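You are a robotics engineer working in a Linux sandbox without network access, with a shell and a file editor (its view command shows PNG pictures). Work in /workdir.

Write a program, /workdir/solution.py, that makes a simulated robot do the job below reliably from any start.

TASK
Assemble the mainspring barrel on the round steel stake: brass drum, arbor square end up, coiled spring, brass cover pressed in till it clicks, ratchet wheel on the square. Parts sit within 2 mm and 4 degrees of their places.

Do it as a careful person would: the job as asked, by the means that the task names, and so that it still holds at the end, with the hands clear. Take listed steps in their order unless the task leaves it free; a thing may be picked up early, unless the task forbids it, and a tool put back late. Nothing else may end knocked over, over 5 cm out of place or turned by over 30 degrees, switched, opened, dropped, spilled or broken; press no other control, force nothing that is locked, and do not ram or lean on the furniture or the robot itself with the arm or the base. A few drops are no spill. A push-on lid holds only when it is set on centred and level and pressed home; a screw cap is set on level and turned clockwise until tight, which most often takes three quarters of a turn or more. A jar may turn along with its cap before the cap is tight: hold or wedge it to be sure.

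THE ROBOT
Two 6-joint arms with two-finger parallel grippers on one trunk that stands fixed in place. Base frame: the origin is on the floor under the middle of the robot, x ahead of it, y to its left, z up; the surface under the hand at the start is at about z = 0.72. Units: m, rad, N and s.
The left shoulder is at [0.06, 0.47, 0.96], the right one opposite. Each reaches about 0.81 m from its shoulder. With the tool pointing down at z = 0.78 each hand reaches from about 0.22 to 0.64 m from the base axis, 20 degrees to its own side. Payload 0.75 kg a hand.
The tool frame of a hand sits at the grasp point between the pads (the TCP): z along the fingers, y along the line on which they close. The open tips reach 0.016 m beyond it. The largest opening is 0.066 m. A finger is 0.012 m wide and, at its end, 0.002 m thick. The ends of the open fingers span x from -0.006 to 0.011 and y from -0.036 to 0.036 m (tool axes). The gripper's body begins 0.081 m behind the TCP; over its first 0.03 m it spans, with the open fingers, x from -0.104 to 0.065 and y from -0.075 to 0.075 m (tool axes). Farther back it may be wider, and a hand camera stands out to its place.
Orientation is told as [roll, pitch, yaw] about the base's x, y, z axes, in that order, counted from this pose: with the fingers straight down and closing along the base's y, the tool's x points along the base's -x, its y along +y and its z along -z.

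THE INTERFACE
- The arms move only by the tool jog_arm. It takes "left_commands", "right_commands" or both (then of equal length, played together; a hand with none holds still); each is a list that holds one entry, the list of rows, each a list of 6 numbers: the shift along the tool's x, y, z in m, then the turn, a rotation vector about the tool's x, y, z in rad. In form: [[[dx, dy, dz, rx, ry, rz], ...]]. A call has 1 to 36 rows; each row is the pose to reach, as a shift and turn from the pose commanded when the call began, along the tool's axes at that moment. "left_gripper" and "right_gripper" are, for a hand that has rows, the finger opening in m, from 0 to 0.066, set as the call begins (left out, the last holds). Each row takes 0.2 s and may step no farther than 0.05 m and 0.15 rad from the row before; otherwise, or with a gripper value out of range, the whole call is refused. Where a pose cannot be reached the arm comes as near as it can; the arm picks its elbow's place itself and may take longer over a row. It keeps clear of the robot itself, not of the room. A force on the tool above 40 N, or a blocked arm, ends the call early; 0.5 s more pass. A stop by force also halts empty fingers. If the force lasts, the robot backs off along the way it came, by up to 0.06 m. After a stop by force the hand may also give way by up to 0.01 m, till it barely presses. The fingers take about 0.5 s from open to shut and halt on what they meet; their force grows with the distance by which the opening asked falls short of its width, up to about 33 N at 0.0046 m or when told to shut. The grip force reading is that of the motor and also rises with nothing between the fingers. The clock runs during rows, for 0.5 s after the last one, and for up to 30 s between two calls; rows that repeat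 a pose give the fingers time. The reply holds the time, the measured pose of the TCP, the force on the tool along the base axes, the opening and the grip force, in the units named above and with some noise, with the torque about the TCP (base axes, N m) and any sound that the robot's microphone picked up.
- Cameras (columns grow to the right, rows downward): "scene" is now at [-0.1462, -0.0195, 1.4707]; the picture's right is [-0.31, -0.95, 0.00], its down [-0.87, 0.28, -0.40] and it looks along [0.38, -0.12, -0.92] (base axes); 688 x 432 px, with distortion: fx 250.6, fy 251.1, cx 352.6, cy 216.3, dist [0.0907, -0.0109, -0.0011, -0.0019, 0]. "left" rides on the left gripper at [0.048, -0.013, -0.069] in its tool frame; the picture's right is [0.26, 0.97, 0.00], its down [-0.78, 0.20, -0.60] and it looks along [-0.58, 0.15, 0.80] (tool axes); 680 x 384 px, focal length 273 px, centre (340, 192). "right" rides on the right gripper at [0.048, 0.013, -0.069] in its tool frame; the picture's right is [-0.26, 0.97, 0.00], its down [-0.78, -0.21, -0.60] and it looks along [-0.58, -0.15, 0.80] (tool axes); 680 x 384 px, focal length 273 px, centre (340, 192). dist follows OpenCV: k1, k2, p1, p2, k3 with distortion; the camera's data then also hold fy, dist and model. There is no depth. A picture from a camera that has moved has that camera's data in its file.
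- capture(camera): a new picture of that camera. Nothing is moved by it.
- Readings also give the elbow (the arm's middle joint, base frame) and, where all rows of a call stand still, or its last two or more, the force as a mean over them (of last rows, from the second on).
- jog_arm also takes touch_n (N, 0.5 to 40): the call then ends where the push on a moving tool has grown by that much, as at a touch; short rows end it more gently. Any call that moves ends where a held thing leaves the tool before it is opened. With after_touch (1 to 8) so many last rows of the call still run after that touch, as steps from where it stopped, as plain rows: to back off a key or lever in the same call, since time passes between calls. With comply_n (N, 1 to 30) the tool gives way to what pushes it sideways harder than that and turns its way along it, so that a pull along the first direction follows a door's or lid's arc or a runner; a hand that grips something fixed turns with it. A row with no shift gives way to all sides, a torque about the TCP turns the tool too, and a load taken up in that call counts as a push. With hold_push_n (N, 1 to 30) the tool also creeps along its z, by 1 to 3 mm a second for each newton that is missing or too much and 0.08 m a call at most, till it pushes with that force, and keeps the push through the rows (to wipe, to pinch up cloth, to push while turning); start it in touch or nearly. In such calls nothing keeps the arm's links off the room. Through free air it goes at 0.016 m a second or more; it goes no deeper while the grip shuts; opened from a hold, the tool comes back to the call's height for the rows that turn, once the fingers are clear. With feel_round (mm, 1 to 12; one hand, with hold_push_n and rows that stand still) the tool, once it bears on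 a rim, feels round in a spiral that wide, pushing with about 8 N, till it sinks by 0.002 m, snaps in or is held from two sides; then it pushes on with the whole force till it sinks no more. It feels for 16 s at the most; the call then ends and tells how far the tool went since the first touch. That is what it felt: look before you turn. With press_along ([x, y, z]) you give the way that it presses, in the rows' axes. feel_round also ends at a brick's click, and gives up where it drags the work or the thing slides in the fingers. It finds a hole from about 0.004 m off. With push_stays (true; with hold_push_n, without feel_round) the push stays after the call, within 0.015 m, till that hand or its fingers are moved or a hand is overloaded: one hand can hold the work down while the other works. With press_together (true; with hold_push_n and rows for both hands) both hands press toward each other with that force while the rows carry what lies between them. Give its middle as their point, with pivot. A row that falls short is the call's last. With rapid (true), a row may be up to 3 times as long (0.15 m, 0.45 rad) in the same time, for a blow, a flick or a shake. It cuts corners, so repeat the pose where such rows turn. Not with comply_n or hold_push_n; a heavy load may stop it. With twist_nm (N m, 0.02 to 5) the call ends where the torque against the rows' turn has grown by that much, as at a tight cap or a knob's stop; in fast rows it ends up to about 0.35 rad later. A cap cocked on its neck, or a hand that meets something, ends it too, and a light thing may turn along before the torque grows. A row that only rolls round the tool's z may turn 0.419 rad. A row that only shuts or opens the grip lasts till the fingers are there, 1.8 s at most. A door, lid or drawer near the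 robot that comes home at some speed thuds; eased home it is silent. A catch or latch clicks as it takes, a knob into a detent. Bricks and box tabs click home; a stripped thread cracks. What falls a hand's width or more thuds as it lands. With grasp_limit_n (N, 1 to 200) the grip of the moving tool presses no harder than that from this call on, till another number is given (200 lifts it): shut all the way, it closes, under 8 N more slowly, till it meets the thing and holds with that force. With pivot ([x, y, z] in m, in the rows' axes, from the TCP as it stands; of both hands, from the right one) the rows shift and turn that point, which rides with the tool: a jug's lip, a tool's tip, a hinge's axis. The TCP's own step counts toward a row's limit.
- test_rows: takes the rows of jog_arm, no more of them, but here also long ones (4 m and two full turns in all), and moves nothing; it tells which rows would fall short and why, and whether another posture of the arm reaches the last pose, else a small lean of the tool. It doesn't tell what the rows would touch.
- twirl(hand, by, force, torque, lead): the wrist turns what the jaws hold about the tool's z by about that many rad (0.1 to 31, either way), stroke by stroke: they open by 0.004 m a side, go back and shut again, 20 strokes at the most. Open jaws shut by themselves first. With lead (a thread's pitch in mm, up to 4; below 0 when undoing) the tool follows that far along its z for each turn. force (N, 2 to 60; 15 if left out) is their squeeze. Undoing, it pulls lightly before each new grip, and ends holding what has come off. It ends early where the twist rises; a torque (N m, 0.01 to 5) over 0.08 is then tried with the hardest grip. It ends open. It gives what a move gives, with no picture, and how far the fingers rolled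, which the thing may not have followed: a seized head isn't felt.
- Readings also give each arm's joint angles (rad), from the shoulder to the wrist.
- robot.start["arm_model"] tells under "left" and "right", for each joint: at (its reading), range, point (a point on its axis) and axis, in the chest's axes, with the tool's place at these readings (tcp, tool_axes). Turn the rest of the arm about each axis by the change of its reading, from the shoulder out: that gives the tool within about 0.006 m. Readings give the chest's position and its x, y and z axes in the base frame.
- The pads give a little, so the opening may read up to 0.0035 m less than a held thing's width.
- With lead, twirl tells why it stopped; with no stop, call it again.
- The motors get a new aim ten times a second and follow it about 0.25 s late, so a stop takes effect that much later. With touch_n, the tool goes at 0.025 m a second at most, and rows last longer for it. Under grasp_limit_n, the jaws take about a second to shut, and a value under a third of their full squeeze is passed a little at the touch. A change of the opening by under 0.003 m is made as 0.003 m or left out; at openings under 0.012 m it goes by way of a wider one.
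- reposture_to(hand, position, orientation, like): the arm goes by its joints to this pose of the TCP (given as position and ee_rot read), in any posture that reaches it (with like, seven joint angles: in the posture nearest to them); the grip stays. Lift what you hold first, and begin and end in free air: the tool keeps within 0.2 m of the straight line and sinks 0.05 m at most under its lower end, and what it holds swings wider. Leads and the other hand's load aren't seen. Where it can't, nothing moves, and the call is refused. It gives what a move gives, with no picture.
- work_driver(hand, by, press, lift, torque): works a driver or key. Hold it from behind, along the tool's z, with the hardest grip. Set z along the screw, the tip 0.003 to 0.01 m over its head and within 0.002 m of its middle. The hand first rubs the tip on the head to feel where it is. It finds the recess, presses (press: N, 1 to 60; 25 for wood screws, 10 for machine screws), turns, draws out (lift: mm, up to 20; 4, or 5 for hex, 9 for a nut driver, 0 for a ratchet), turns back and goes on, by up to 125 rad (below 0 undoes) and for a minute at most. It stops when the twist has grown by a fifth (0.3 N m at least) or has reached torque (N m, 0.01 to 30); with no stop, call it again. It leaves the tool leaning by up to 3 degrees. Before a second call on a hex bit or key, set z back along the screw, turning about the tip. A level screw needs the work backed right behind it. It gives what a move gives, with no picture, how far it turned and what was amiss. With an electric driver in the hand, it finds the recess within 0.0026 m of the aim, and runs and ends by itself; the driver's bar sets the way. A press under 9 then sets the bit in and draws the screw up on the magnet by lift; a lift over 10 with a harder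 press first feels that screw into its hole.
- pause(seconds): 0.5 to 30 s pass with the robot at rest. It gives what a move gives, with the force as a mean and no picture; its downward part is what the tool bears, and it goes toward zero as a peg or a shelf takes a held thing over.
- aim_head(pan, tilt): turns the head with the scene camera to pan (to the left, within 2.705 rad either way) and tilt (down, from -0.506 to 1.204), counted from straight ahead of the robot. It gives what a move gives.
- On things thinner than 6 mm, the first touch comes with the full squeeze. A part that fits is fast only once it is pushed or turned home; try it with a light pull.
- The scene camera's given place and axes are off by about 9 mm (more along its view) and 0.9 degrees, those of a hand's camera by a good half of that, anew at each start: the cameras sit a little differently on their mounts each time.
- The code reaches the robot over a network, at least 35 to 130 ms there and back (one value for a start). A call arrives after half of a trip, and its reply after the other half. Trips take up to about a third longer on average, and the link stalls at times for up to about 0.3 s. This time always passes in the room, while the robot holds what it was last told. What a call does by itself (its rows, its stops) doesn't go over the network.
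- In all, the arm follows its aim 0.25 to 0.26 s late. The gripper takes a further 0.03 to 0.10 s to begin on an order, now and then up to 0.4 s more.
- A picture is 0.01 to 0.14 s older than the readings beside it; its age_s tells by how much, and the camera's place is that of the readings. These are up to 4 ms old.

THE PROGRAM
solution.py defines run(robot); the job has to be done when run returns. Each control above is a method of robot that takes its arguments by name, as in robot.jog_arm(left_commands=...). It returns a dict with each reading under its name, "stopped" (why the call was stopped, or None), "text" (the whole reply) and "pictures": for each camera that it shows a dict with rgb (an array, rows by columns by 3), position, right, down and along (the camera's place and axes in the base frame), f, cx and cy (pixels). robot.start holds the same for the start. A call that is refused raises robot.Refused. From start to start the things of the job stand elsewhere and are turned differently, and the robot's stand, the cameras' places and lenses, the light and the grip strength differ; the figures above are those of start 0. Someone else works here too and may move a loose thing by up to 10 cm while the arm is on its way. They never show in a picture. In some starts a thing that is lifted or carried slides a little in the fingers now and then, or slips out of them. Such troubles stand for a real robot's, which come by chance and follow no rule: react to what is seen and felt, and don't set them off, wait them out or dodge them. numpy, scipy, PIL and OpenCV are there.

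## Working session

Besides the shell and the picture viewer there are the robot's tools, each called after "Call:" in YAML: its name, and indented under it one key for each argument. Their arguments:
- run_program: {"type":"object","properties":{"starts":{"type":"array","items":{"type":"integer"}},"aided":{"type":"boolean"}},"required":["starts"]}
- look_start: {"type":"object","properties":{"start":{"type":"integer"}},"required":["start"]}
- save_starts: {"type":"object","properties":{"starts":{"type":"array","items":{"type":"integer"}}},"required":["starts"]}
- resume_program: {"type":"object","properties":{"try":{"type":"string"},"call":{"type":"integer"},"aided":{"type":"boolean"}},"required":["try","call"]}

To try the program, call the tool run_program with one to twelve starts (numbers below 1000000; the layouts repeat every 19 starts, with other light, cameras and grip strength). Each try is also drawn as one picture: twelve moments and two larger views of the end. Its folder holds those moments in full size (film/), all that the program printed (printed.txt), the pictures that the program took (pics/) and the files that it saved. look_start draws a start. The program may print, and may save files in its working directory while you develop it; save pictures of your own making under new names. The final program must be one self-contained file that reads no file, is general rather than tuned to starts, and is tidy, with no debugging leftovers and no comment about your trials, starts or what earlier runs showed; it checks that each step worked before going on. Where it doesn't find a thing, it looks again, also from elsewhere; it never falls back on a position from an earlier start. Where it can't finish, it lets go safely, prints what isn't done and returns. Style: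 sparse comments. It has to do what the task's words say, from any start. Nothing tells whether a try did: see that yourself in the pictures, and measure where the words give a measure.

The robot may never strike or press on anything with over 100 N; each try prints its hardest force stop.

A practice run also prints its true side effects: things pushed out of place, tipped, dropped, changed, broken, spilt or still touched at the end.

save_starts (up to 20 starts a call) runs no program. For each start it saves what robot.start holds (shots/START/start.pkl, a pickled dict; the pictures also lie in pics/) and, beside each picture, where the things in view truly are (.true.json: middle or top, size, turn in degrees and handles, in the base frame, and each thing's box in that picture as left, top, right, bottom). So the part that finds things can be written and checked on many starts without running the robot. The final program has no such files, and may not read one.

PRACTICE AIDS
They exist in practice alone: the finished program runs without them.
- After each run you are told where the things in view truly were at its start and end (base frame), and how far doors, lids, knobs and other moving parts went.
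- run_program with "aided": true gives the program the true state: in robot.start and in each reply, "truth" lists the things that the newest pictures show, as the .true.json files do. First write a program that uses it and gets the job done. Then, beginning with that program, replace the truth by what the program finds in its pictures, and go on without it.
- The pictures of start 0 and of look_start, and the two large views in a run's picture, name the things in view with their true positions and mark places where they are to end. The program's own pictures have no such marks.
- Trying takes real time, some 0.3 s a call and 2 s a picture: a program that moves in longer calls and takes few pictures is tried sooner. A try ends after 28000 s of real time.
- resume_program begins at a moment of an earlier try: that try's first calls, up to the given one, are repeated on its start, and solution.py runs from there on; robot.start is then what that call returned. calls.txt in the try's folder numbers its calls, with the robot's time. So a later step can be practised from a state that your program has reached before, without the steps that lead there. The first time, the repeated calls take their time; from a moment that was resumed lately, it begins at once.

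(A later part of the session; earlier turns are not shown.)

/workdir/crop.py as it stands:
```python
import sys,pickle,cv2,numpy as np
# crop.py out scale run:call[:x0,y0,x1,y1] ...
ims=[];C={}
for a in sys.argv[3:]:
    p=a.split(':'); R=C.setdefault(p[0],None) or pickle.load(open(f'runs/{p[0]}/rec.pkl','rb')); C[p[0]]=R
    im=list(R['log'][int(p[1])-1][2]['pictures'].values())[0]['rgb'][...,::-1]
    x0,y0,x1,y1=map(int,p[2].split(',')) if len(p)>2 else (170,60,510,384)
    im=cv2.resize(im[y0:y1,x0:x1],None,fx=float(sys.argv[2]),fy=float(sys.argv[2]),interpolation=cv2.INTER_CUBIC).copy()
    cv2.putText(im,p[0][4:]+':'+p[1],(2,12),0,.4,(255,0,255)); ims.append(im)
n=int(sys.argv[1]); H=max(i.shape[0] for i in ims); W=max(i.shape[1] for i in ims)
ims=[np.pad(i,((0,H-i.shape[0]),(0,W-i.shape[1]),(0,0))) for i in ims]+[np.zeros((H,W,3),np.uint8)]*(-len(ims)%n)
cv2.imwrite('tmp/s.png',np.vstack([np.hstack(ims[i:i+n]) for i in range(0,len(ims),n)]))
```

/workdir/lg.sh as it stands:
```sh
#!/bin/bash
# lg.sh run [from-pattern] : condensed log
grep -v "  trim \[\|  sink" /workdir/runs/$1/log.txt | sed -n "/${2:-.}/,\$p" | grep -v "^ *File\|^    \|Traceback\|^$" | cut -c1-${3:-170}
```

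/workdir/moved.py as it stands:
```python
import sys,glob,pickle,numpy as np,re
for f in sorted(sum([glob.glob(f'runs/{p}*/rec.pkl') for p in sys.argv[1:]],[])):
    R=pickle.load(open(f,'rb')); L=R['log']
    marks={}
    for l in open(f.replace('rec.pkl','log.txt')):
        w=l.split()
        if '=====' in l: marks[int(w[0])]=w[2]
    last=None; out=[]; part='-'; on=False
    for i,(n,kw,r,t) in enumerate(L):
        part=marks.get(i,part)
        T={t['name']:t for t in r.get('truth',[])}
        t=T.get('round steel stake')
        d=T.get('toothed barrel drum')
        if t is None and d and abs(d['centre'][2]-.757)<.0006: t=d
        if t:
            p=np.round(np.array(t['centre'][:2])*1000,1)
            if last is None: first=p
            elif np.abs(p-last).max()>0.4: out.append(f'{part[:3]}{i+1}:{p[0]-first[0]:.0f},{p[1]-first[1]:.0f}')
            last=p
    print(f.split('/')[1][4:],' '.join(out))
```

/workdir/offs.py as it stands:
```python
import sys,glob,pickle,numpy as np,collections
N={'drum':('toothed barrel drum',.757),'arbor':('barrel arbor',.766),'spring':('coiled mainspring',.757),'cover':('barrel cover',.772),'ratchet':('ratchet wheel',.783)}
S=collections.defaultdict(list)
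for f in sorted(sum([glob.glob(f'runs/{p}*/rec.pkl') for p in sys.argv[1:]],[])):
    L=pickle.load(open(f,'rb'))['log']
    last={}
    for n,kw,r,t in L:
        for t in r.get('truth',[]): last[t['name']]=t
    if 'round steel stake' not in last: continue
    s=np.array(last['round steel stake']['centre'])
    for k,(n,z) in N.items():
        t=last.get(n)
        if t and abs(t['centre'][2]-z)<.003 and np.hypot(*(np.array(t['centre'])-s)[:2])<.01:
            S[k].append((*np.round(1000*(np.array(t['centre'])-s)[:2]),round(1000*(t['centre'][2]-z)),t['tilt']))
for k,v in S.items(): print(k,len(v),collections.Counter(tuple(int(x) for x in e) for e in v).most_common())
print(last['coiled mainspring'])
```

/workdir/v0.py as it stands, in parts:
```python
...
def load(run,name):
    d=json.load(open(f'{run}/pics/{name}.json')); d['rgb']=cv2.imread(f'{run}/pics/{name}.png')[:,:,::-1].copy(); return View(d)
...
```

```bash
cd /workdir; python3 offs.py 044 | head -5; python3 moved.py 044; ./lg.sh 044_start159 "===== ratchet" 150 | tail -6; for s in 153 156; do ./lg.sh 044_start$s "===== spring" 165 | grep -v "seat \|^.*lag\|opened" | grep -B7 -A4 "Lost" | head -20; echo; done
```

```text
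drum 11 [((0, 0, 0, 0), 4), ((0, -1, 0, 0), 2), ((1, 0, 0, 0), 2), ((-1, 0, 0, 0), 1), ((1, -1, 0, 0), 1), ((0, 1, 0, 0), 1)]
arbor 11 [((0, 0, 0, 0), 4), ((0, -1, 0, 0), 2), ((1, 0, 0, 0), 2), ((0, 0, 0, 1), 2), ((0, 1, 0, 1), 1)]
spring 11 [((0, 0, 0, 0), 4), ((0, -1, 0, 0), 2), ((-1, 1, 0, 0), 1), ((1, 0, 0, 0), 1), ((1, -1, 0, 0), 1), ((-1, -1, 0, 0), 1), ((0, 1, 0, 0), 1)]
cover 11 [((0, 0, 0, 0), 4), ((0, -1, 0, 0), 2), ((1, 0, 0, 0), 2), ((-1, 0, 0, 0), 1), ((1, -1, 0, 0), 1), ((0, 1, 0, 0), 1)]
ratchet 11 [((0, 0, 0, 0), 3), ((-1, 0, 0, 0), 2), ((0, -1, 0, 0), 2), ((1, 0, 0, 0), 1), ((-1, -1, 0, 0), 1), ((1, -1, 0, 0), 1), ((0, 1, 0, 0), 1)]
start150 rat271:-1,0
start151 dru62:1,-1 cov309:2,-1 cov310:2,-2
start152 cov140:0,-1 cov142:0,0 cov183:0,-1 cov186:0,0 rat284:0,-1
start153 rat305:1,0
start154 rat315:1,-1
start155 cov158:0,-1 cov186:0,0 cov202:0,-1 cov204:0,0 rat273:0,-1 rat275:0,0 rat343:0,-1 rat345:0,0
start156 rat268:1,0 rat270:0,0 rat304:1,0 rat306:0,0 rat350:1,0
start157 rat186:0,1 rat188:0,0 rat221:0,1 rat224:0,0 rat272:0,1
start158 dru95:1,0 dru97:1,-1 cov185:1,-2 cov188:1,-1 cov227:1,-2 cov229:1,-1
start159 
start160 cov227:0,-1 rat240:1,-1 rat242:0,-1 rat285:1,-1 rat287:0,-1
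start161 rat292:0,-1
257   seat drum 2.26 [0.7 -0.0 27.6] tilt [-0.0 -0.0] spin -14.69 (array([371., 149., 767.]), 1, -158.0)
257   seat arbor 1.52 [-0.2 0.2 17.7] tilt [1.2 -0.8] spin -17.17 (array([256., 385., 758.]), 0, -90.0)
257   seat cover 3.25 [0.3 0.0 46.5] tilt [-0.0 -0.0] spin 22.55 (array([279.,  64., 725.]), 0, 12.0)
257   seat ratchet 1.51 [1.3 -0.4 59.1] tilt [-0.0 -0.0] spin 78.01 (array([265., -30., 726.]), 0, -122.0)
257   seat spring 0.00 [0.0 0.0 29.7] tilt [0.0 0.0] spin -0.31 (array([ 290., -115.,  727.]), 0, -94.0)
258 real 380.06
106 ===== spring
108 yaw right 0.13 cost 0.13 [0.7 0.8 1.4 0.3 1.3 0.5]
110 refind spring 1.91 False d [1.5 8.4 5.6] sag [-0.0 0.0 -0.0] at [328.4 -140.6 725.6]
111 yaw right 0.13 cost -0.99 [0.8 0.8 1.4 0.3 1.3 0.5]
113 refind spring 0.06 False d [13.7 -2.3 -5.5] sag [-0.0 0.0 -0.0] at [342.1 -142.9 720.1]
113 TROUBLE Lost('the spring was not found')
118 survey spring [291.2 -99.4 720.0] 0.40 (array([295., -95., 727.]), 0, -38.0)
123 yaw left 1.57 cost 1.80 [1.1 0.9 1.2 0.4 0.6 2.4]
126 refind spring 1.74 False d [4.5 7.8 -4.3] sag [-0.4 -1.1 -1.9] at [295.7 -91.6 715.7]
127 yaw left 1.57 cost 0.68 [1.1 0.9 1.3 0.4 0.6 2.4]

156 spot [380.0 0.0 720.0]
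157 yaw right 2.75 cost 0.13 [1.1 1.1 1.0 -0.5 1.2 -1.4]
170 yaw left 3.53 cost 0.24 [1.2 1.1 1.0 -0.6 1.1 -1.4]
172 refind stake 1.70 False d [1.0 -0.4 0.7] sag [-0.3 -3.2 2.6] at [469.7 -5.9 723.4]
172 refind spring 2.08 False d [-1.9 2.5 5.0] sag [-0.5 -3.1 2.5] at [379.3 3.2 723.5]
173 yaw left 3.53 cost -0.99 [1.2 1.0 1.0 -0.6 1.1 -1.3]
175 refind spring 0.09 False d [-7.0 3.9 3.9] sag [-0.5 -3.1 2.5] at [372.3 7.1 727.4]
175 TROUBLE Lost('the spring was not found')
180 survey spring [318.7 18.3 720.0] 0.42 (array([326.,  25., 727.]), 0, -163.0)
181 yaw left 0.92 cost 0.22 [0.8 0.9 1.4 0.7 0.9 1.3]
183 refind spring 1.88 False d [5.7 6.5 -3.8] sag [-1.3 2.5 2.2] at [324.4 24.8 716.2]
184 yaw left 0.92 cost -1.00 [0.9 0.9 1.4 0.6 0.9 1.4]
```

```bash
cd /workdir; python3 - <<'E'
import pickle
L=pickle.load(open('runs/044_start159/rec.pkl','rb'))['log']
print([(i+1,len(r.get('truth',[]))) for i,(n,kw,r,t) in enumerate(L) if n=='capture'])
E
python3 crop.py 2 1.0 044_start159:257 044_start159:206
```

```text
[(4, 12), (6, 12), (10, 0), (12, 0), (14, 0), (17, 0), (19, 0), (21, 0), (23, 0), (26, 0), (29, 0), (34, 0), (37, 0), (40, 0), (42, 0), (49, 0), (52, 16), (55, 0), (62, 0), (76, 0), (79, 0), (82, 0), (84, 0), (92, 0), (95, 0), (98, 0), (101, 0), (115, 0), (120, 0), (123, 0), (125, 0), (132, 0), (135, 0), (137, 0), (139, 0), (146, 0), (156, 0), (160, 0), (163, 0), (165, 0), (177, 0), (180, 0), (182, 0), (183, 0), (202, 0), (208, 0), (211, 0), (213, 0), (227, 0), (230, 0), (232, 0), (235, 0), (257, 0)]Traceback (most recent call last):
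  File "/workdir/crop.py", line 6, in <module>
    im=list(R['log'][int(p[1])-1][2]['pictures'].values())[0]['rgb'][...,::-1]
       ~~~~~~~~~~~~~~~~~~~~~~~~~~~~~~~~~~~~~~~~~~~~~~~~~~~^^^
IndexError: list index out of range
```

View /workdir/tmp/s.png

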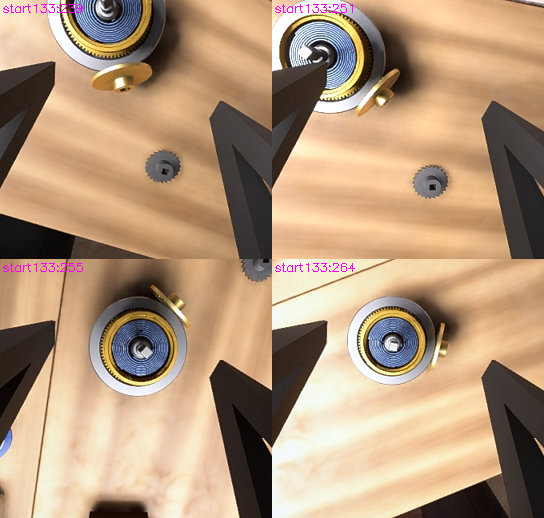

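```bash
cd /workdir; python3 crop.py 2 1.0 044_start159:257 044_start159:208; grep -c "snap" runs/044_start159/log.txt
```

```text
1
```

View /workdir/tmp/s.png

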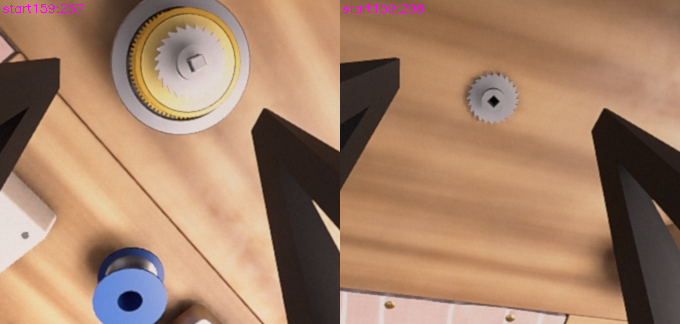

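Call:
run_program:
  starts: [162,163,164,165,166,167,168,169,170,171,172,173]
  aided: true

```text
start 162: the program ran to its end; ended at 608 s after 379 calls; force stops 0; side effects: none; picture: runs/045_start162/film.png
truly, at the start (base frame, m): toothed barrel drum middle [0.499, 0.108, 0.731], turned 75.0 degrees; barrel arbor middle [0.412, 0.192, 0.758], turned -80.0 degrees; coiled mainspring middle [0.48, -0.199, 0.727], turned 126.0 degrees; ratchet wheel middle [0.452, -0.096, 0.726], turned -6.0 degrees; barrel cover middle [0.573, -0.094, 0.725], turned 116.0 degrees; arbor block middle [0.412, 0.192, 0.731], turned -80.0 degrees; round steel stake middle [0.52, 0.0, 0.735], turned -90.0 degrees; solder reel middle [0.645, 0.105, 0.732], turned 90.0 degrees; steel parts tray middle [0.66, 0.225, 0.729], turned 92.0 degrees; socket switch middle [0.678, -0.015, 0.751], turned to -12.0 degrees (shut -12.0, open 12.0)
truly, at the end (base frame, m): toothed barrel drum middle [0.521, -0.001, 0.757], turned 38.0 degrees; barrel arbor middle [0.521, -0.001, 0.766], turned -155.0 degrees; ratchet wheel middle [0.521, -0.001, 0.783], turned -155.0 degrees; barrel cover middle [0.521, -0.001, 0.772], turned 87.0 degrees; tub lid middle [0.638, -0.725, 0.756], turned 90.0 degrees; black screw tub middle [0.638, -0.725, 0.739], turned 90.0 degrees; arbor block middle [0.413, 0.191, 0.731], turned -79.0 degrees
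truly, parts that move: socket switch turns from -12 (shut) to 12 (open) degrees: -12 at the start, -12 to -12 on the way, -12 at the end; lighter button slides from 0 (shut) to 4 (open) mm: -0 at the start, -0 to -0 on the way, -0 at the end; red power button slides from 0 (shut) to 3 (open) mm: -0 at the start, -0 to -0 on the way, -0 at the end; meter dial turns from 0 (shut) to -100 (open) degrees: -0 at the start, -0 to -0 on the way, -0 at the end
trouble: the ratchet was not found
trouble: the ratchet was not found
trouble: the ratchet was not found
trouble: the ratchet was not found
The barrel is assembled.

start 163: the program ran to its end; ended at 595 s after 399 calls; force stops 0; side effects: none; picture: runs/045_start163/film.png
truly, at the start (base frame, m): toothed barrel drum middle [0.412, -0.155, 0.731], turned -86.0 degrees; barrel arbor middle [0.439, 0.205, 0.758], turned -63.0 degrees; coiled mainspring middle [0.533, -0.224, 0.727], turned -110.0 degrees; ratchet wheel middle [0.427, 0.081, 0.726], turned -169.0 degrees; barrel cover middle [0.333, 0.057, 0.725], turned 35.0 degrees; round steel stake middle [0.47, 0.0, 0.735], turned -90.0 degrees; arbor block middle [0.439, 0.205, 0.731], turned -63.0 degrees; socket switch middle [0.628, -0.016, 0.751], turned to -12.0 degrees (shut -12.0, open 12.0); solder reel middle [0.595, 0.105, 0.732], turned 90.0 degrees; steel parts tray middle [0.61, 0.225, 0.729], turned 92.0 degrees; lighter button middle [0.737, -0.162, 0.725], slid to -0.0 (shut 0.0, open 0.004)
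truly, at the end (base frame, m): toothed barrel drum middle [0.47, 0.0, 0.757], turned -111.0 degrees; barrel arbor middle [0.47, 0.0, 0.766], turned -97.0 degrees; ratchet wheel middle [0.469, 0.0, 0.783], turned 173.0 degrees; barrel cover middle [0.47, 0.0, 0.772], turned -61.0 degrees; tub lid middle [0.588, -0.725, 0.756], turned 90.0 degrees; black screw tub middle [0.588, -0.725, 0.739], turned 90.0 degrees; arbor block middle [0.439, 0.204, 0.731], turned -63.0 degrees
truly, parts that move: socket switch turns from -12 (shut) to 12 (open) degrees: -12 at the start, -12 to -12 on the way, -12 at the end; lighter button slides from 0 (shut) to 4 (open) mm: -0 at the start, -0 to -0 on the way, -0 at the end; meter dial turns from 0 (shut) to -100 (open) degrees: -0 at the start, -0 to -0 on the way, -0 at the end
trouble: the left arm stopped short: out of reach
trouble: the right arm stopped short: stopped in row 7 (right hand): the held t
trouble: the left arm stopped short: stopped in row 9 (left hand): the held thi
The barrel is assembled.

start 164: the program ran to its end; ended at 551 s after 361 calls; force stops 0; side effects: none; picture: runs/045_start164/film.png
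truly, at the start (base frame, m): toothed barrel drum middle [0.353, 0.185, 0.731], turned 99.0 degrees; barrel arbor middle [0.459, 0.233, 0.758], turned -112.0 degrees; coiled mainspring middle [0.34, -0.21, 0.727], turned -140.0 degrees; ratchet wheel middle [0.377, -0.052, 0.726], turned -147.0 degrees; barrel cover middle [0.523, -0.121, 0.725], turned -101.0 degrees; arbor block middle [0.459, 0.233, 0.731], turned -112.0 degrees; round steel stake middle [0.47, 0.05, 0.735], turned -90.0 degrees; solder reel middle [0.595, 0.155, 0.732], turned 90.0 degrees; socket switch middle [0.628, 0.035, 0.751], turned to -12.0 degrees (shut -12.0, open 12.0); steel parts tray middle [0.61, 0.275, 0.729], turned 92.0 degrees
truly, at the end (base frame, m): toothed barrel drum middle [0.471, 0.05, 0.757], turned 53.0 degrees; barrel arbor middle [0.47, 0.05, 0.766], turned -152.0 degrees; ratchet wheel middle [0.47, 0.051, 0.783], turned -152.0 degrees; barrel cover middle [0.471, 0.05, 0.772], turned -140.0 degrees; tub lid middle [0.588, -0.675, 0.756], turned 90.0 degrees; black screw tub middle [0.588, -0.675, 0.739], turned 90.0 degrees; arbor block middle [0.459, 0.233, 0.731], turned -112.0 degrees; steel parts tray middle [0.61, 0.275, 0.729], turned 92.0 degrees
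truly, parts that move: socket switch turns from -12 (shut) to 12 (open) degrees: -12 at the start, -12 to -12 on the way, -12 at the end; meter dial turns from 0 (shut) to -100 (open) degrees: -0 at the start, -0 to -0 on the way, -0 at the end
trouble: the ratchet has slid to the very tips of the fingers
The barrel is assembled.

start 165: the program ran to its end; ended at 831 s after 575 calls; force stops 0; side effects: none; picture: runs/045_start165/film.png
truly, at the start (base frame, m): toothed barrel drum middle [0.315, 0.049, 0.731], turned -21.0 degrees; barrel arbor middle [0.351, 0.236, 0.758], turned -69.0 degrees; coiled mainspring middle [0.427, 0.146, 0.727], turned 159.0 degrees; ratchet wheel middle [0.362, -0.138, 0.726], turned -29.0 degrees; barrel cover middle [0.467, -0.107, 0.725], turned -50.0 degrees; arbor block middle [0.351, 0.236, 0.731], turned -69.0 degrees; round steel stake middle [0.42, 0.05, 0.735], turned -90.0 degrees; solder reel middle [0.545, 0.155, 0.732], turned 90.0 degrees; steel parts tray middle [0.56, 0.275, 0.729], turned 92.0 degrees; socket switch middle [0.578, 0.034, 0.751], turned to -12.0 degrees (shut -12.0, open 12.0); soldering iron rest middle [0.67, 0.18, 0.736], turned 90.0 degrees
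truly, at the end (base frame, m): toothed barrel drum middle [0.419, 0.051, 0.757], turned -48.0 degrees; barrel arbor middle [0.419, 0.05, 0.766], turned -114.0 degrees; ratchet wheel middle [0.419, 0.051, 0.783], turned 65.0 degrees; barrel cover middle [0.419, 0.051, 0.772], turned 21.0 degrees; tub lid middle [0.538, -0.675, 0.756], turned 90.0 degrees; black screw tub middle [0.538, -0.675, 0.739], turned 90.0 degrees; arbor block middle [0.351, 0.235, 0.731], turned -69.0 degrees; steel parts tray middle [0.56, 0.275, 0.729], turned 92.0 degrees
truly, parts that move: socket switch turns from -12 (shut) to 12 (open) degrees: -12 at the start, -12 to -12 on the way, -12 at the end; lighter button slides from 0 (shut) to 4 (open) mm: -0 at the start, -0 to -0 on the way, -0 at the end; meter dial turns from 0 (shut) to -100 (open) degrees: -0 at the start, -0 to -0 on the way, -0 at the end
trouble: the left arm stopped short: stopped in row 5 (left hand): the held thi
trouble: the spring has slid to the very tips of the fingers
trouble: the spring has slid to the very tips of the fingers
trouble: the cover was not found
trouble: the cover has slid to the very tips of the fingers
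trouble: the right arm stopped short: stopped in row 5 (right hand): the held t
trouble: the left arm stopped short: out of reach
The barrel is assembled.

start 166: the program ran to its end; ended at 417 s after 271 calls; force stops 0; side effects: none; picture: runs/045_start166/film.png
truly, at the start (base frame, m): toothed barrel drum middle [0.422, 0.16, 0.731], turned -137.0 degrees; barrel arbor middle [0.46, 0.276, 0.758], turned -86.0 degrees; coiled mainspring middle [0.525, 0.171, 0.727], turned 34.0 degrees; ratchet wheel middle [0.48, -0.036, 0.726], turned 87.0 degrees; barrel cover middle [0.421, -0.181, 0.725], turned -55.0 degrees; arbor block middle [0.46, 0.276, 0.731], turned -86.0 degrees; steel parts tray middle [0.66, 0.275, 0.729], turned 92.0 degrees; solder reel middle [0.645, 0.155, 0.732], turned 90.0 degrees; round steel stake middle [0.52, 0.05, 0.735], turned -90.0 degrees; socket switch middle [0.678, 0.035, 0.751], turned to -12.0 degrees (shut -12.0, open 12.0); soldering iron rest middle [0.77, 0.18, 0.736], turned 90.0 degrees
truly, at the end (base frame, m): toothed barrel drum middle [0.521, 0.05, 0.757], turned -175.0 degrees; barrel arbor middle [0.521, 0.05, 0.766], turned -126.0 degrees; ratchet wheel middle [0.521, 0.05, 0.783], turned 54.0 degrees; barrel cover middle [0.521, 0.05, 0.772], turned 34.0 degrees; arbor block middle [0.461, 0.276, 0.731], turned -86.0 degrees; tub lid middle [0.638, -0.675, 0.756], turned 90.0 degrees; black screw tub middle [0.638, -0.675, 0.739], turned 90.0 degrees
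truly, parts that move: socket switch turns from -12 (shut) to 12 (open) degrees: -12 at the start, -12 to -12 on the way, -12 at the end
The barrel is assembled.

start 167: the program ran to its end; ended at 339 s after 233 calls; force stops 0; side effects: none; picture: runs/045_start167/film.png
truly, at the start (base frame, m): toothed barrel drum middle [0.366, 0.196, 0.731], turned -54.0 degrees; barrel arbor middle [0.415, 0.303, 0.758], turned -100.0 degrees; coiled mainspring middle [0.403, -0.098, 0.727], turned 24.0 degrees; ratchet wheel middle [0.39, 0.111, 0.726], turned -80.0 degrees; barrel cover middle [0.497, 0.188, 0.725], turned 116.0 degrees; arbor block middle [0.415, 0.303, 0.731], turned -100.0 degrees; round steel stake middle [0.47, 0.05, 0.735], turned -90.0 degrees; steel parts tray middle [0.61, 0.275, 0.729], turned 92.0 degrees; solder reel middle [0.595, 0.155, 0.732], turned 90.0 degrees
truly, at the end (base frame, m): toothed barrel drum middle [0.47, 0.049, 0.757], turned -82.0 degrees; barrel arbor middle [0.47, 0.049, 0.766], turned -141.0 degrees; ratchet wheel middle [0.47, 0.049, 0.783], turned -141.0 degrees; barrel cover middle [0.47, 0.049, 0.772], turned -57.0 degrees; tub lid middle [0.588, -0.675, 0.756], turned 90.0 degrees; arbor block middle [0.415, 0.303, 0.731], turned -100.0 degrees; black screw tub middle [0.588, -0.675, 0.739], turned 90.0 degrees; steel parts tray middle [0.61, 0.275, 0.729], turned 92.0 degrees
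truly, parts that move: socket switch turns from -12 (shut) to 12 (open) degrees: -12 at the start, -12 to -12 on the way, -12 at the end
The barrel is assembled.

start 168: the program ran to its end; ended at 428 s after 302 calls; force stops 0; side effects: none; picture: runs/045_start168/film.png
truly, at the start (base frame, m): toothed barrel drum middle [0.447, 0.207, 0.731], turned -78.0 degrees; barrel arbor middle [0.345, 0.265, 0.758], turned -108.0 degrees; coiled mainspring middle [0.283, 0.043, 0.727], turned 12.0 degrees; ratchet wheel middle [0.384, -0.061, 0.726], turned -52.0 degrees; barrel cover middle [0.329, 0.142, 0.725], turned 80.0 degrees; arbor block middle [0.345, 0.265, 0.731], turned -108.0 degrees; steel parts tray middle [0.56, 0.325, 0.729], turned 92.0 degrees; round steel stake middle [0.42, 0.1, 0.735], turned -90.0 degrees; solder reel middle [0.545, 0.205, 0.732], turned 90.0 degrees; socket switch middle [0.578, 0.084, 0.751], turned to -12.0 degrees (shut -12.0, open 12.0); soldering iron rest middle [0.67, 0.23, 0.736], turned 90.0 degrees; lighter button middle [0.687, -0.062, 0.725], slid to -0.0 (shut 0.0, open 0.004)
truly, at the end (base frame, m): toothed barrel drum middle [0.42, 0.099, 0.757], turned -99.0 degrees; barrel arbor middle [0.42, 0.099, 0.766], turned -155.0 degrees; ratchet wheel middle [0.42, 0.099, 0.783], turned 25.0 degrees; barrel cover middle [0.42, 0.099, 0.772], turned 74.0 degrees; tub lid middle [0.538, -0.625, 0.756], turned 90.0 degrees; black screw tub middle [0.538, -0.625, 0.739], turned 90.0 degrees; steel parts tray middle [0.56, 0.325, 0.729], turned 92.0 degrees; arbor block middle [0.346, 0.265, 0.731], turned -108.0 degrees; solder reel middle [0.545, 0.205, 0.732], turned 90.0 degrees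; stacked circuit board middle [0.721, -0.68, 0.746], turned 90.0 degrees
truly, parts that move: socket switch turns from -12 (shut) to 12 (open) degrees: -12 at the start, -12 to -12 on the way, -12 at the end; lighter button slides from 0 (shut) to 4 (open) mm: -0 at the start, -0 to -0 on the way, -0 at the end
trouble: the arbor has slid to the very tips of the fingers
trouble: the left arm stopped short: stopped in row 7 (left hand): the held thi
The barrel is assembled.

start 169: the program ran to its end; ended at 445 s after 282 calls; force stops 0; side effects: none; picture: runs/045_start169/film.png
truly, at the start (base frame, m): toothed barrel drum middle [0.423, 0.205, 0.731], turned 18.0 degrees; barrel arbor middle [0.408, 0.296, 0.758], turned -89.0 degrees; coiled mainspring middle [0.412, -0.024, 0.727], turned 17.0 degrees; ratchet wheel middle [0.543, -0.096, 0.726], turned 55.0 degrees; barrel cover middle [0.303, 0.149, 0.725], turned 29.0 degrees; arbor block middle [0.408, 0.296, 0.731], turned -89.0 degrees; round steel stake middle [0.47, 0.1, 0.735], turned -90.0 degrees; socket switch middle [0.628, 0.084, 0.751], turned to -12.0 degrees (shut -12.0, open 12.0); solder reel middle [0.595, 0.205, 0.732], turned 90.0 degrees; steel parts tray middle [0.61, 0.325, 0.729], turned 92.0 degrees
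truly, at the end (base frame, m): toothed barrel drum middle [0.47, 0.099, 0.757], turned -176.0 degrees; barrel arbor middle [0.47, 0.099, 0.766], turned -123.0 degrees; ratchet wheel middle [0.47, 0.099, 0.783], turned 57.0 degrees; barrel cover middle [0.47, 0.099, 0.772], turned 13.0 degrees; tub lid middle [0.588, -0.625, 0.756], turned 90.0 degrees; black screw tub middle [0.588, -0.625, 0.739], turned 90.0 degrees; arbor block middle [0.408, 0.295, 0.731], turned -89.0 degrees; steel parts tray middle [0.61, 0.325, 0.729], turned 92.0 degrees
truly, parts that move: socket switch turns from -12 (shut) to 12 (open) degrees: -12 at the start, -12 to -12 on the way, -12 at the end; meter dial turns from 0 (shut) to -100 (open) degrees: -0 at the start, -0 to -0 on the way, -0 at the end; lighter button slides from 0 (shut) to 4 (open) mm: -0 at the start, -0 to -0 on the way, -0 at the end
trouble: the drum was not found
trouble: the right arm stopped short: stopped in row 12 (right hand): the held 
The barrel is assembled.

start 170: the program ran to its end; ended at 471 s after 298 calls; force stops 0; side effects: none; picture: runs/045_start170/film.png
truly, at the start (base frame, m): toothed barrel drum middle [0.407, 0.121, 0.731], turned 157.0 degrees; barrel arbor middle [0.4, 0.258, 0.758], turned -110.0 degrees; coiled mainspring middle [0.531, -0.096, 0.727], turned 10.0 degrees; ratchet wheel middle [0.536, 0.194, 0.726], turned 108.0 degrees; barrel cover middle [0.428, -0.092, 0.725], turned -124.0 degrees; arbor block middle [0.4, 0.258, 0.731], turned -110.0 degrees; round steel stake middle [0.52, 0.1, 0.735], turned -90.0 degrees; solder reel middle [0.645, 0.205, 0.732], turned 90.0 degrees; socket switch middle [0.678, 0.085, 0.751],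 turned to -12.0 degrees (shut -12.0, open 12.0); steel parts tray middle [0.66, 0.325, 0.729], turned 92.0 degrees
truly, at the end (base frame, m): toothed barrel drum middle [0.521, 0.1, 0.757], turned 135.0 degrees; barrel arbor middle [0.52, 0.1, 0.766], turned -150.0 degrees; ratchet wheel middle [0.52, 0.1, 0.783], turned 120.0 degrees; barrel cover middle [0.521, 0.1, 0.772], turned -85.0 degrees; tub lid middle [0.638, -0.625, 0.756], turned 90.0 degrees; black screw tub middle [0.638, -0.625, 0.739], turned 90.0 degrees; arbor block middle [0.4, 0.258, 0.731], turned -110.0 degrees; steel parts tray middle [0.66, 0.325, 0.729], turned 92.0 degrees
truly, parts that move: socket switch turns from -12 (shut) to 12 (open) degrees: -12 at the start, -12 to -12 on the way, -12 at the end
The barrel is assembled.

start 171: the program ran to its end; ended at 402 s after 280 calls; force stops 0; side effects: none; picture: runs/045_start171/film.png
truly, at the start (base frame, m): toothed barrel drum middle [0.315, 0.176, 0.731], turned 76.0 degrees; barrel arbor middle [0.405, 0.201, 0.758], turned -85.0 degrees; coiled mainspring middle [0.44, 0.11, 0.727], turned 66.0 degrees; ratchet wheel middle [0.32, -0.096, 0.726], turned 10.0 degrees; barrel cover middle [0.33, -0.326, 0.725], turned 128.0 degrees; arbor block middle [0.405, 0.201, 0.731], turned -85.0 degrees; round steel stake middle [0.42, 0.0, 0.735], turned -90.0 degrees; solder reel middle [0.545, 0.105, 0.732], turned 90.0 degrees; steel parts tray middle [0.56, 0.225, 0.729], turned 92.0 degrees; socket switch middle [0.578, -0.015, 0.751], turned to -12.0 degrees (shut -12.0, open 12.0); soldering iron rest middle [0.67, 0.13, 0.736], turned 90.0 degrees
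truly, at the end (base frame, m): toothed barrel drum middle [0.42, 0.0, 0.757], turned 38.0 degrees; barrel arbor middle [0.42, 0.0, 0.766], turned -130.0 degrees; ratchet wheel middle [0.42, 0.001, 0.783], turned 50.0 degrees; barrel cover middle [0.42, 0.0, 0.772], turned -93.0 degrees; tub lid middle [0.538, -0.725, 0.756], turned 90.0 degrees; black screw tub middle [0.538, -0.725, 0.739], turned 90.0 degrees; arbor block middle [0.406, 0.2, 0.731], turned -85.0 degrees; steel parts tray middle [0.56, 0.225, 0.729], turned 92.0 degrees
truly, parts that move: socket switch turns from -12 (shut) to 12 (open) degrees: -12 at the start, -12 to -12 on the way, -12 at the end
The barrel is assembled.

start 172: the program ran to its end; ended at 489 s after 329 calls; force stops 0; side effects: none; picture: runs/045_start172/film.png
truly, at the start (base frame, m): toothed barrel drum middle [0.397, 0.131, 0.731], turned 168.0 degrees; barrel arbor middle [0.456, 0.241, 0.758], turned -87.0 degrees; coiled mainspring middle [0.334, -0.146, 0.727], turned -38.0 degrees; ratchet wheel middle [0.33, -0.043, 0.726], turned -90.0 degrees; barrel cover middle [0.494, -0.094, 0.725], turned 62.0 degrees; arbor block middle [0.456, 0.241, 0.731], turned -87.0 degrees; round steel stake middle [0.42, 0.0, 0.735], turned -90.0 degrees; solder reel middle [0.545, 0.105, 0.732], turned 90.0 degrees; steel parts tray middle [0.56, 0.225, 0.729], turned 92.0 degrees; socket switch middle [0.578, -0.016, 0.751], turned to -12.0 degrees (shut -12.0, open 12.0); soldering iron rest middle [0.67, 0.13, 0.736], turned 90.0 degrees
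truly, at the end (base frame, m): toothed barrel drum middle [0.42, 0.0, 0.757], turned 130.0 degrees; barrel arbor middle [0.42, 0.0, 0.766], turned -133.0 degrees; ratchet wheel middle [0.42, 0.0, 0.783], turned -43.0 degrees; barrel cover middle [0.42, 0.0, 0.772], turned -94.0 degrees; tub lid middle [0.538, -0.725, 0.756], turned 90.0 degrees; black screw tub middle [0.538, -0.725, 0.739], turned 90.0 degrees; arbor block middle [0.456, 0.242, 0.731], turned -87.0 degrees; steel parts tray middle [0.56, 0.225, 0.729], turned 92.0 degrees
truly, parts that move: socket switch turns from -12 (shut) to 12 (open) degrees: -12 at the start, -12 to -12 on the way, -12 at the end; meter dial turns from 0 (shut) to -100 (open) degrees: -0 at the start, -0 to -0 on the way, -0 at the end
The barrel is assembled.

start 173: the program ran to its end; ended at 545 s after 360 calls; force stops 0; side effects: none; picture: runs/045_start173/film.png
truly, at the start (base frame, m): toothed barrel drum middle [0.417, 0.325, 0.731], turned 115.0 degrees; barrel arbor middle [0.598, 0.337, 0.758], turned -66.0 degrees; coiled mainspring middle [0.432, -0.082, 0.727], turned 81.0 degrees; ratchet wheel middle [0.451, 0.053, 0.726], turned 59.0 degrees; barrel cover middle [0.526, -0.146, 0.725], turned 64.0 degrees; arbor block middle [0.598, 0.337, 0.731], turned -66.0 degrees; round steel stake middle [0.57, 0.1, 0.735], turned -90.0 degrees; solder reel middle [0.695, 0.205, 0.732], turned 90.0 degrees; steel parts tray middle [0.71, 0.325, 0.729], turned 92.0 degrees; socket switch middle [0.728, 0.085, 0.751], turned to -12.0 degrees (shut -12.0, open 12.0)
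truly, at the end (base frame, m): toothed barrel drum middle [0.571, 0.099, 0.757], turned 49.0 degrees; barrel arbor middle [0.571, 0.099, 0.766], turned -112.0 degrees; ratchet wheel middle [0.571, 0.1, 0.783], turned -21.0 degrees; barrel cover middle [0.571, 0.099, 0.772], turned 67.0 degrees; arbor block middle [0.596, 0.336, 0.731], turned -66.0 degrees; tub lid middle [0.688, -0.625, 0.756], turned 90.0 degrees; black screw tub middle [0.688, -0.625, 0.739], turned 90.0 degrees
truly, parts that move: socket switch turns from -12 (shut) to 12 (open) degrees: -12 at the start, -12 to -12 on the way, -12 at the end
trouble: the spring was not found
trouble: the cover has slid to the very tips of the fingers
The barrel is assembled.
```

```bash
cd /workdir; ./lg.sh 045_start162 "===== ratchet" 165 | grep -v "seat \|^.*lag\|opened" | head -34; for s in 163 165; do echo "--$s"; ./lg.sh 045_start$s "." 200 | grep -v "seat \|opened" | grep -B5 -A2 "hand out of reach" ; done; ./lg.sh 045_start165 "===== cover" 165 | grep -B6 "Lost"
```

```text
266 ===== ratchet
269 yaw right 5.76 cost 0.20 [0.6 1.1 1.0 0.4 1.3 1.0]
271 refind ratchet 0.99 False d [15.0 1.1 12.7] sag [2.1 -0.5 1.2] at [452.7 -97.3 732.7]
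271 refind ratchet 0.99 False d [15.0 1.1 12.7] sag [2.1 -0.5 1.2] at [452.7 -97.3 732.7]
271 TROUBLE Lost('the ratchet was not found')
274 survey ratchet [435.6 -100.3 720.0] 0.10 (array([452., -96., 726.]), 0, -6.0)
275 yaw right 5.11 cost 0.21 [0.6 0.9 1.4 0.6 0.9 1.4]
277 refind ratchet 0.99 False d [17.7 1.3 11.0] sag [2.1 -0.5 1.2] at [453.3 -99.0 731.0]
277 refind ratchet 0.99 False d [17.7 1.3 11.0] sag [2.1 -0.5 1.2] at [453.3 -99.0 731.0]
277 TROUBLE Lost('the ratchet was not found')
280 survey ratchet [465.5 433.5 720.0] 0.05 (array([452., -96., 726.]), 0, -6.0)
281 yaw left 4.45 cost 0.47 [0.4 0.7 1.9 -0.9 0.8 -0.8]
283 refind ratchet 0.51 False d [-53.5 -28.0 19.8] sag [-1.1 -2.5 2.8] at [412.1 405.5 739.8]
283 refind ratchet 0.27 True d [-59.4 -82.0 29.1] sag [-1.1 -2.5 2.8] at [406.1 351.5 749.1]
283 TROUBLE Lost('the ratchet was not found')
286 survey ratchet [236.4 367.8 720.0] 0.05 (array([452., -96., 726.]), 0, -6.0)
287 yaw left 5.76 cost 0.70 [0.5 0.6 2.2 -0.0 1.0 -0.0]
289 refind ratchet 0.50 False d [13.3 -23.8 19.9] sag [-1.1 -2.5 2.8] at [249.8 344.0 739.9]
289 refind ratchet 0.50 False d [13.3 -23.8 19.9] sag [-1.1 -2.5 2.8] at [249.8 344.0 739.9]
289 TROUBLE Lost('the ratchet was not found')
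292 survey ratchet [435.6 -100.3 720.0] 0.10 (array([452., -96., 726.]), 0, -6.0)
293 yaw right 5.24 cost 0.23 [0.6 0.9 1.3 0.6 1.0 1.3]
295 refind ratchet 1.40 False d [19.9 -2.0 -4.4] sag [2.4 -2.4 1.2] at [455.5 -102.3 715.6]
296 yaw right 5.24 cost -0.96 [0.6 1.0 1.2 0.6 1.1 1.3]
298 refind ratchet 2.39 False d [-1.0 3.1 8.1] sag [1.8 -2.0 1.0] at [454.5 -99.2 723.7]
300 refind ratchet 2.40 False d [-0.2 -0.0 -0.2] sag [1.7 -2.0 0.9] at [454.4 -99.2 723.5]
305 grasp miss [-0.9 2.0 -0.4]
307 gripped 13.90 [0.2 3.9 5.2] 28.00
310 held ratchet 1.56 [-1.8 2.4 5.1] tilt [-25.6 0.7] spin 56.20 w 13.90
310 spot [420.0 0.0 720.0]
311 yaw right 3.14 cost 0.27 [1.1 1.0 1.2 -0.6 0.8 -1.7]
330 yaw left 3.27 cost 1.28 [1.1 1.0 1.1 -0.7 0.9 -1.5]
332 refind stake 1.71 False d [1.2 -1.7 2.8] sag [1.2 -2.9 4.3] at [521.3 -5.9 722.2]
332 refind ratchet 2.15 False d [-5.7 0.7 -0.8] sag [0.8 -2.0 4.1] at [416.0 2.6 718.0]
--163
 14 survey ratchet [425.8 105.6 720.0] 0.47 (array([427.,  81., 726.]), 0, -169.0)
 15 yaw left 3.27 cost 0.25 [0.9 1.0 1.0 -0.5 1.0 -1.8]
 17 refind stake 2.03 False d [-16.1 -26.9 0.1] sag [1.7 -0.0 0.8] at [464.9 -1.5 720.1]
 19 refind stake 2.15 False d [1.6 -2.3 0.2] sag [2.4 -0.6 1.1] at [466.6 -3.8 720.2]
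 21 refind stake 2.10 False d [-0.3 1.7 0.2] sag [2.4 -0.0 1.2] at [466.2 -2.1 720.4]
 22 TOLD ['left hand out of reach, approached as far as the arm can: row 6 (row 6: joint 2 at its end (1 is at the shoulder); short by 0.024 m and 0.105 rad)']
 22 TROUBLE Trouble('the left arm stopped short: out of reach')
 26 refind stake 2.14 False d [0.5 -1.9 -0.2] sag [2.5 -0.5 1.2] at [466.8 -4.0 720.2]
--165
463 refind ratchet 2.03 False d [-0.5 -1.2 4.4] sag [1.9 -1.1 -2.7] at [321.9 -21.1 717.5]
474 yaw left 2.36 cost 2.78 [1.2 0.8 1.6 -0.5 0.4 -2.3]
476 refind ratchet 1.98 False d [-0.1 0.4 -4.6] sag [1.9 1.6 -2.6] at [321.8 -20.6 712.9]
482 yaw left 3.67 cost 0.42 [1.2 1.1 0.8 -0.4 1.3 -1.2]
484 refind ratchet 2.08 False d [-0.3 -0.7 5.0] sag [2.0 -1.2 -2.6] at [321.4 -21.3 717.9]
485 TOLD ["left hand out of reach, approached as far as the arm can: row 6 (row 6: the arm would meet the robot's body; short by 0.01 m and 0.0 rad)"]
485 TROUBLE Trouble('the left arm stopped short: out of reach')
499 yaw left 2.36 cost 3.48 [1.2 0.8 1.6 -0.5 0.4 -2.3]
233 ===== cover
235 yaw right 5.63 cost 0.20 [0.6 1.1 1.0 0.4 1.3 1.1]
237 refind cover 2.08 False d [14.3 -3.6 7.6] sag [-0.7 -4.6 -0.4] at [471.3 -111.4 727.6]
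238 yaw right 5.63 cost -0.76 [0.5 1.1 0.8 0.5 1.4 1.0]
240 refind cover 0.12 False d [4.0 9.3 4.9] sag [-0.7 -4.6 -0.4] at [475.3 -102.1 732.5]
240 TROUBLE Lost('the cover was not found')
```

```bash
cd /workdir; ./lg.sh 045_start165 "===== ratchet" 165 | grep -v "seat \|opened" | awk '$1>=425 && $1<=530' | cut -c1-150; ./lg.sh 045_start163 "." 165 | awk '$1>=22 && $1<=34'; python3 crop.py 3 0.7 045_start162:271 045_start162:277 045_start162:295
```

```text
425 held ratchet 2.34 [-3.2 -1.9 4.9] tilt [-25.5 -0.0] spin -32.37 w 13.60
425 spot [320.0 -40.0 720.0]
426 yaw right 2.23 cost 0.06 [1.2 1.1 1.0 -0.3 1.4 -1.0]
453 yaw left 2.36 cost 3.02 [1.2 0.8 1.5 -0.4 0.4 -2.4]
456 refind ratchet 2.09 False d [1.4 19.4 -4.4] sag [2.0 1.6 -2.6] at [322.3 -19.9 713.1]
461 yaw left 3.67 cost 0.40 [1.2 1.1 0.8 -0.4 1.3 -1.2]
463 refind ratchet 2.03 False d [-0.5 -1.2 4.4] sag [1.9 -1.1 -2.7] at [321.9 -21.1 717.5]
474 yaw left 2.36 cost 2.78 [1.2 0.8 1.6 -0.5 0.4 -2.3]
476 refind ratchet 1.98 False d [-0.1 0.4 -4.6] sag [1.9 1.6 -2.6] at [321.8 -20.6 712.9]
482 yaw left 3.67 cost 0.42 [1.2 1.1 0.8 -0.4 1.3 -1.2]
484 refind ratchet 2.08 False d [-0.3 -0.7 5.0] sag [2.0 -1.2 -2.6] at [321.4 -21.3 717.9]
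485 TOLD ["left hand out of reach, approached as far as the arm can: row 6 (row 6: the arm would meet the robot's body; short by 0.01 m and 0.0 rad)"]
485 TROUBLE Trouble('the left arm stopped short: out of reach')
499 yaw left 2.36 cost 3.48 [1.2 0.8 1.6 -0.5 0.4 -2.3]
501 refind ratchet 2.10 False d [0.5 1.0 -6.1] sag [1.7 1.8 -2.7] at [322.0 -20.3 711.8]
509 yaw left 3.67 cost 1.08 [1.2 1.1 0.9 -0.4 1.3 -1.2]
511 refind ratchet 2.07 False d [-0.4 -0.2 4.4] sag [1.8 -0.9 -2.8] at [321.5 -20.5 716.2]
521 yaw left 2.49 cost 2.43 [1.2 0.8 1.5 -0.6 0.5 -2.1]
523 refind ratchet 2.14 False d [0.1 0.7 -2.3] sag [1.9 1.1 -2.6] at [321.7 -19.9 713.9]
 22 TOLD ['left hand out of reach, approached as far as the arm can: row 6 (row 6: joint 2 at its end (1 is at the shoulder); short by 0.024 m and 0.105 rad)']
 22 TROUBLE Trouble('the left arm stopped short: out of reach')
 26 refind stake 2.14 False d [0.5 -1.9 -0.2] sag [2.5 -0.5 1.2] at [466.8 -4.0 720.2]
 28 refind stake 2.12 False d [-0.5 1.5 0.0] sag [2.4 0.1 1.2] at [466.3 -2.5 720.2]
 30 refind stake 2.02 False d [5.2 -2.1 -0.9] sag [3.9 0.3 2.0] at [471.5 -4.6 719.3]
 30 yaw error 6.67
 30 ===== drum
 32 yaw right 0.00 cost 0.14 [0.6 1.0 1.2 0.3 1.4 0.5]
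 34 refind drum 1.56 False d [13.0 7.8 -6.7] sag [3.0 2.0 1.4] at [415.2 -157.3 713.3]
```

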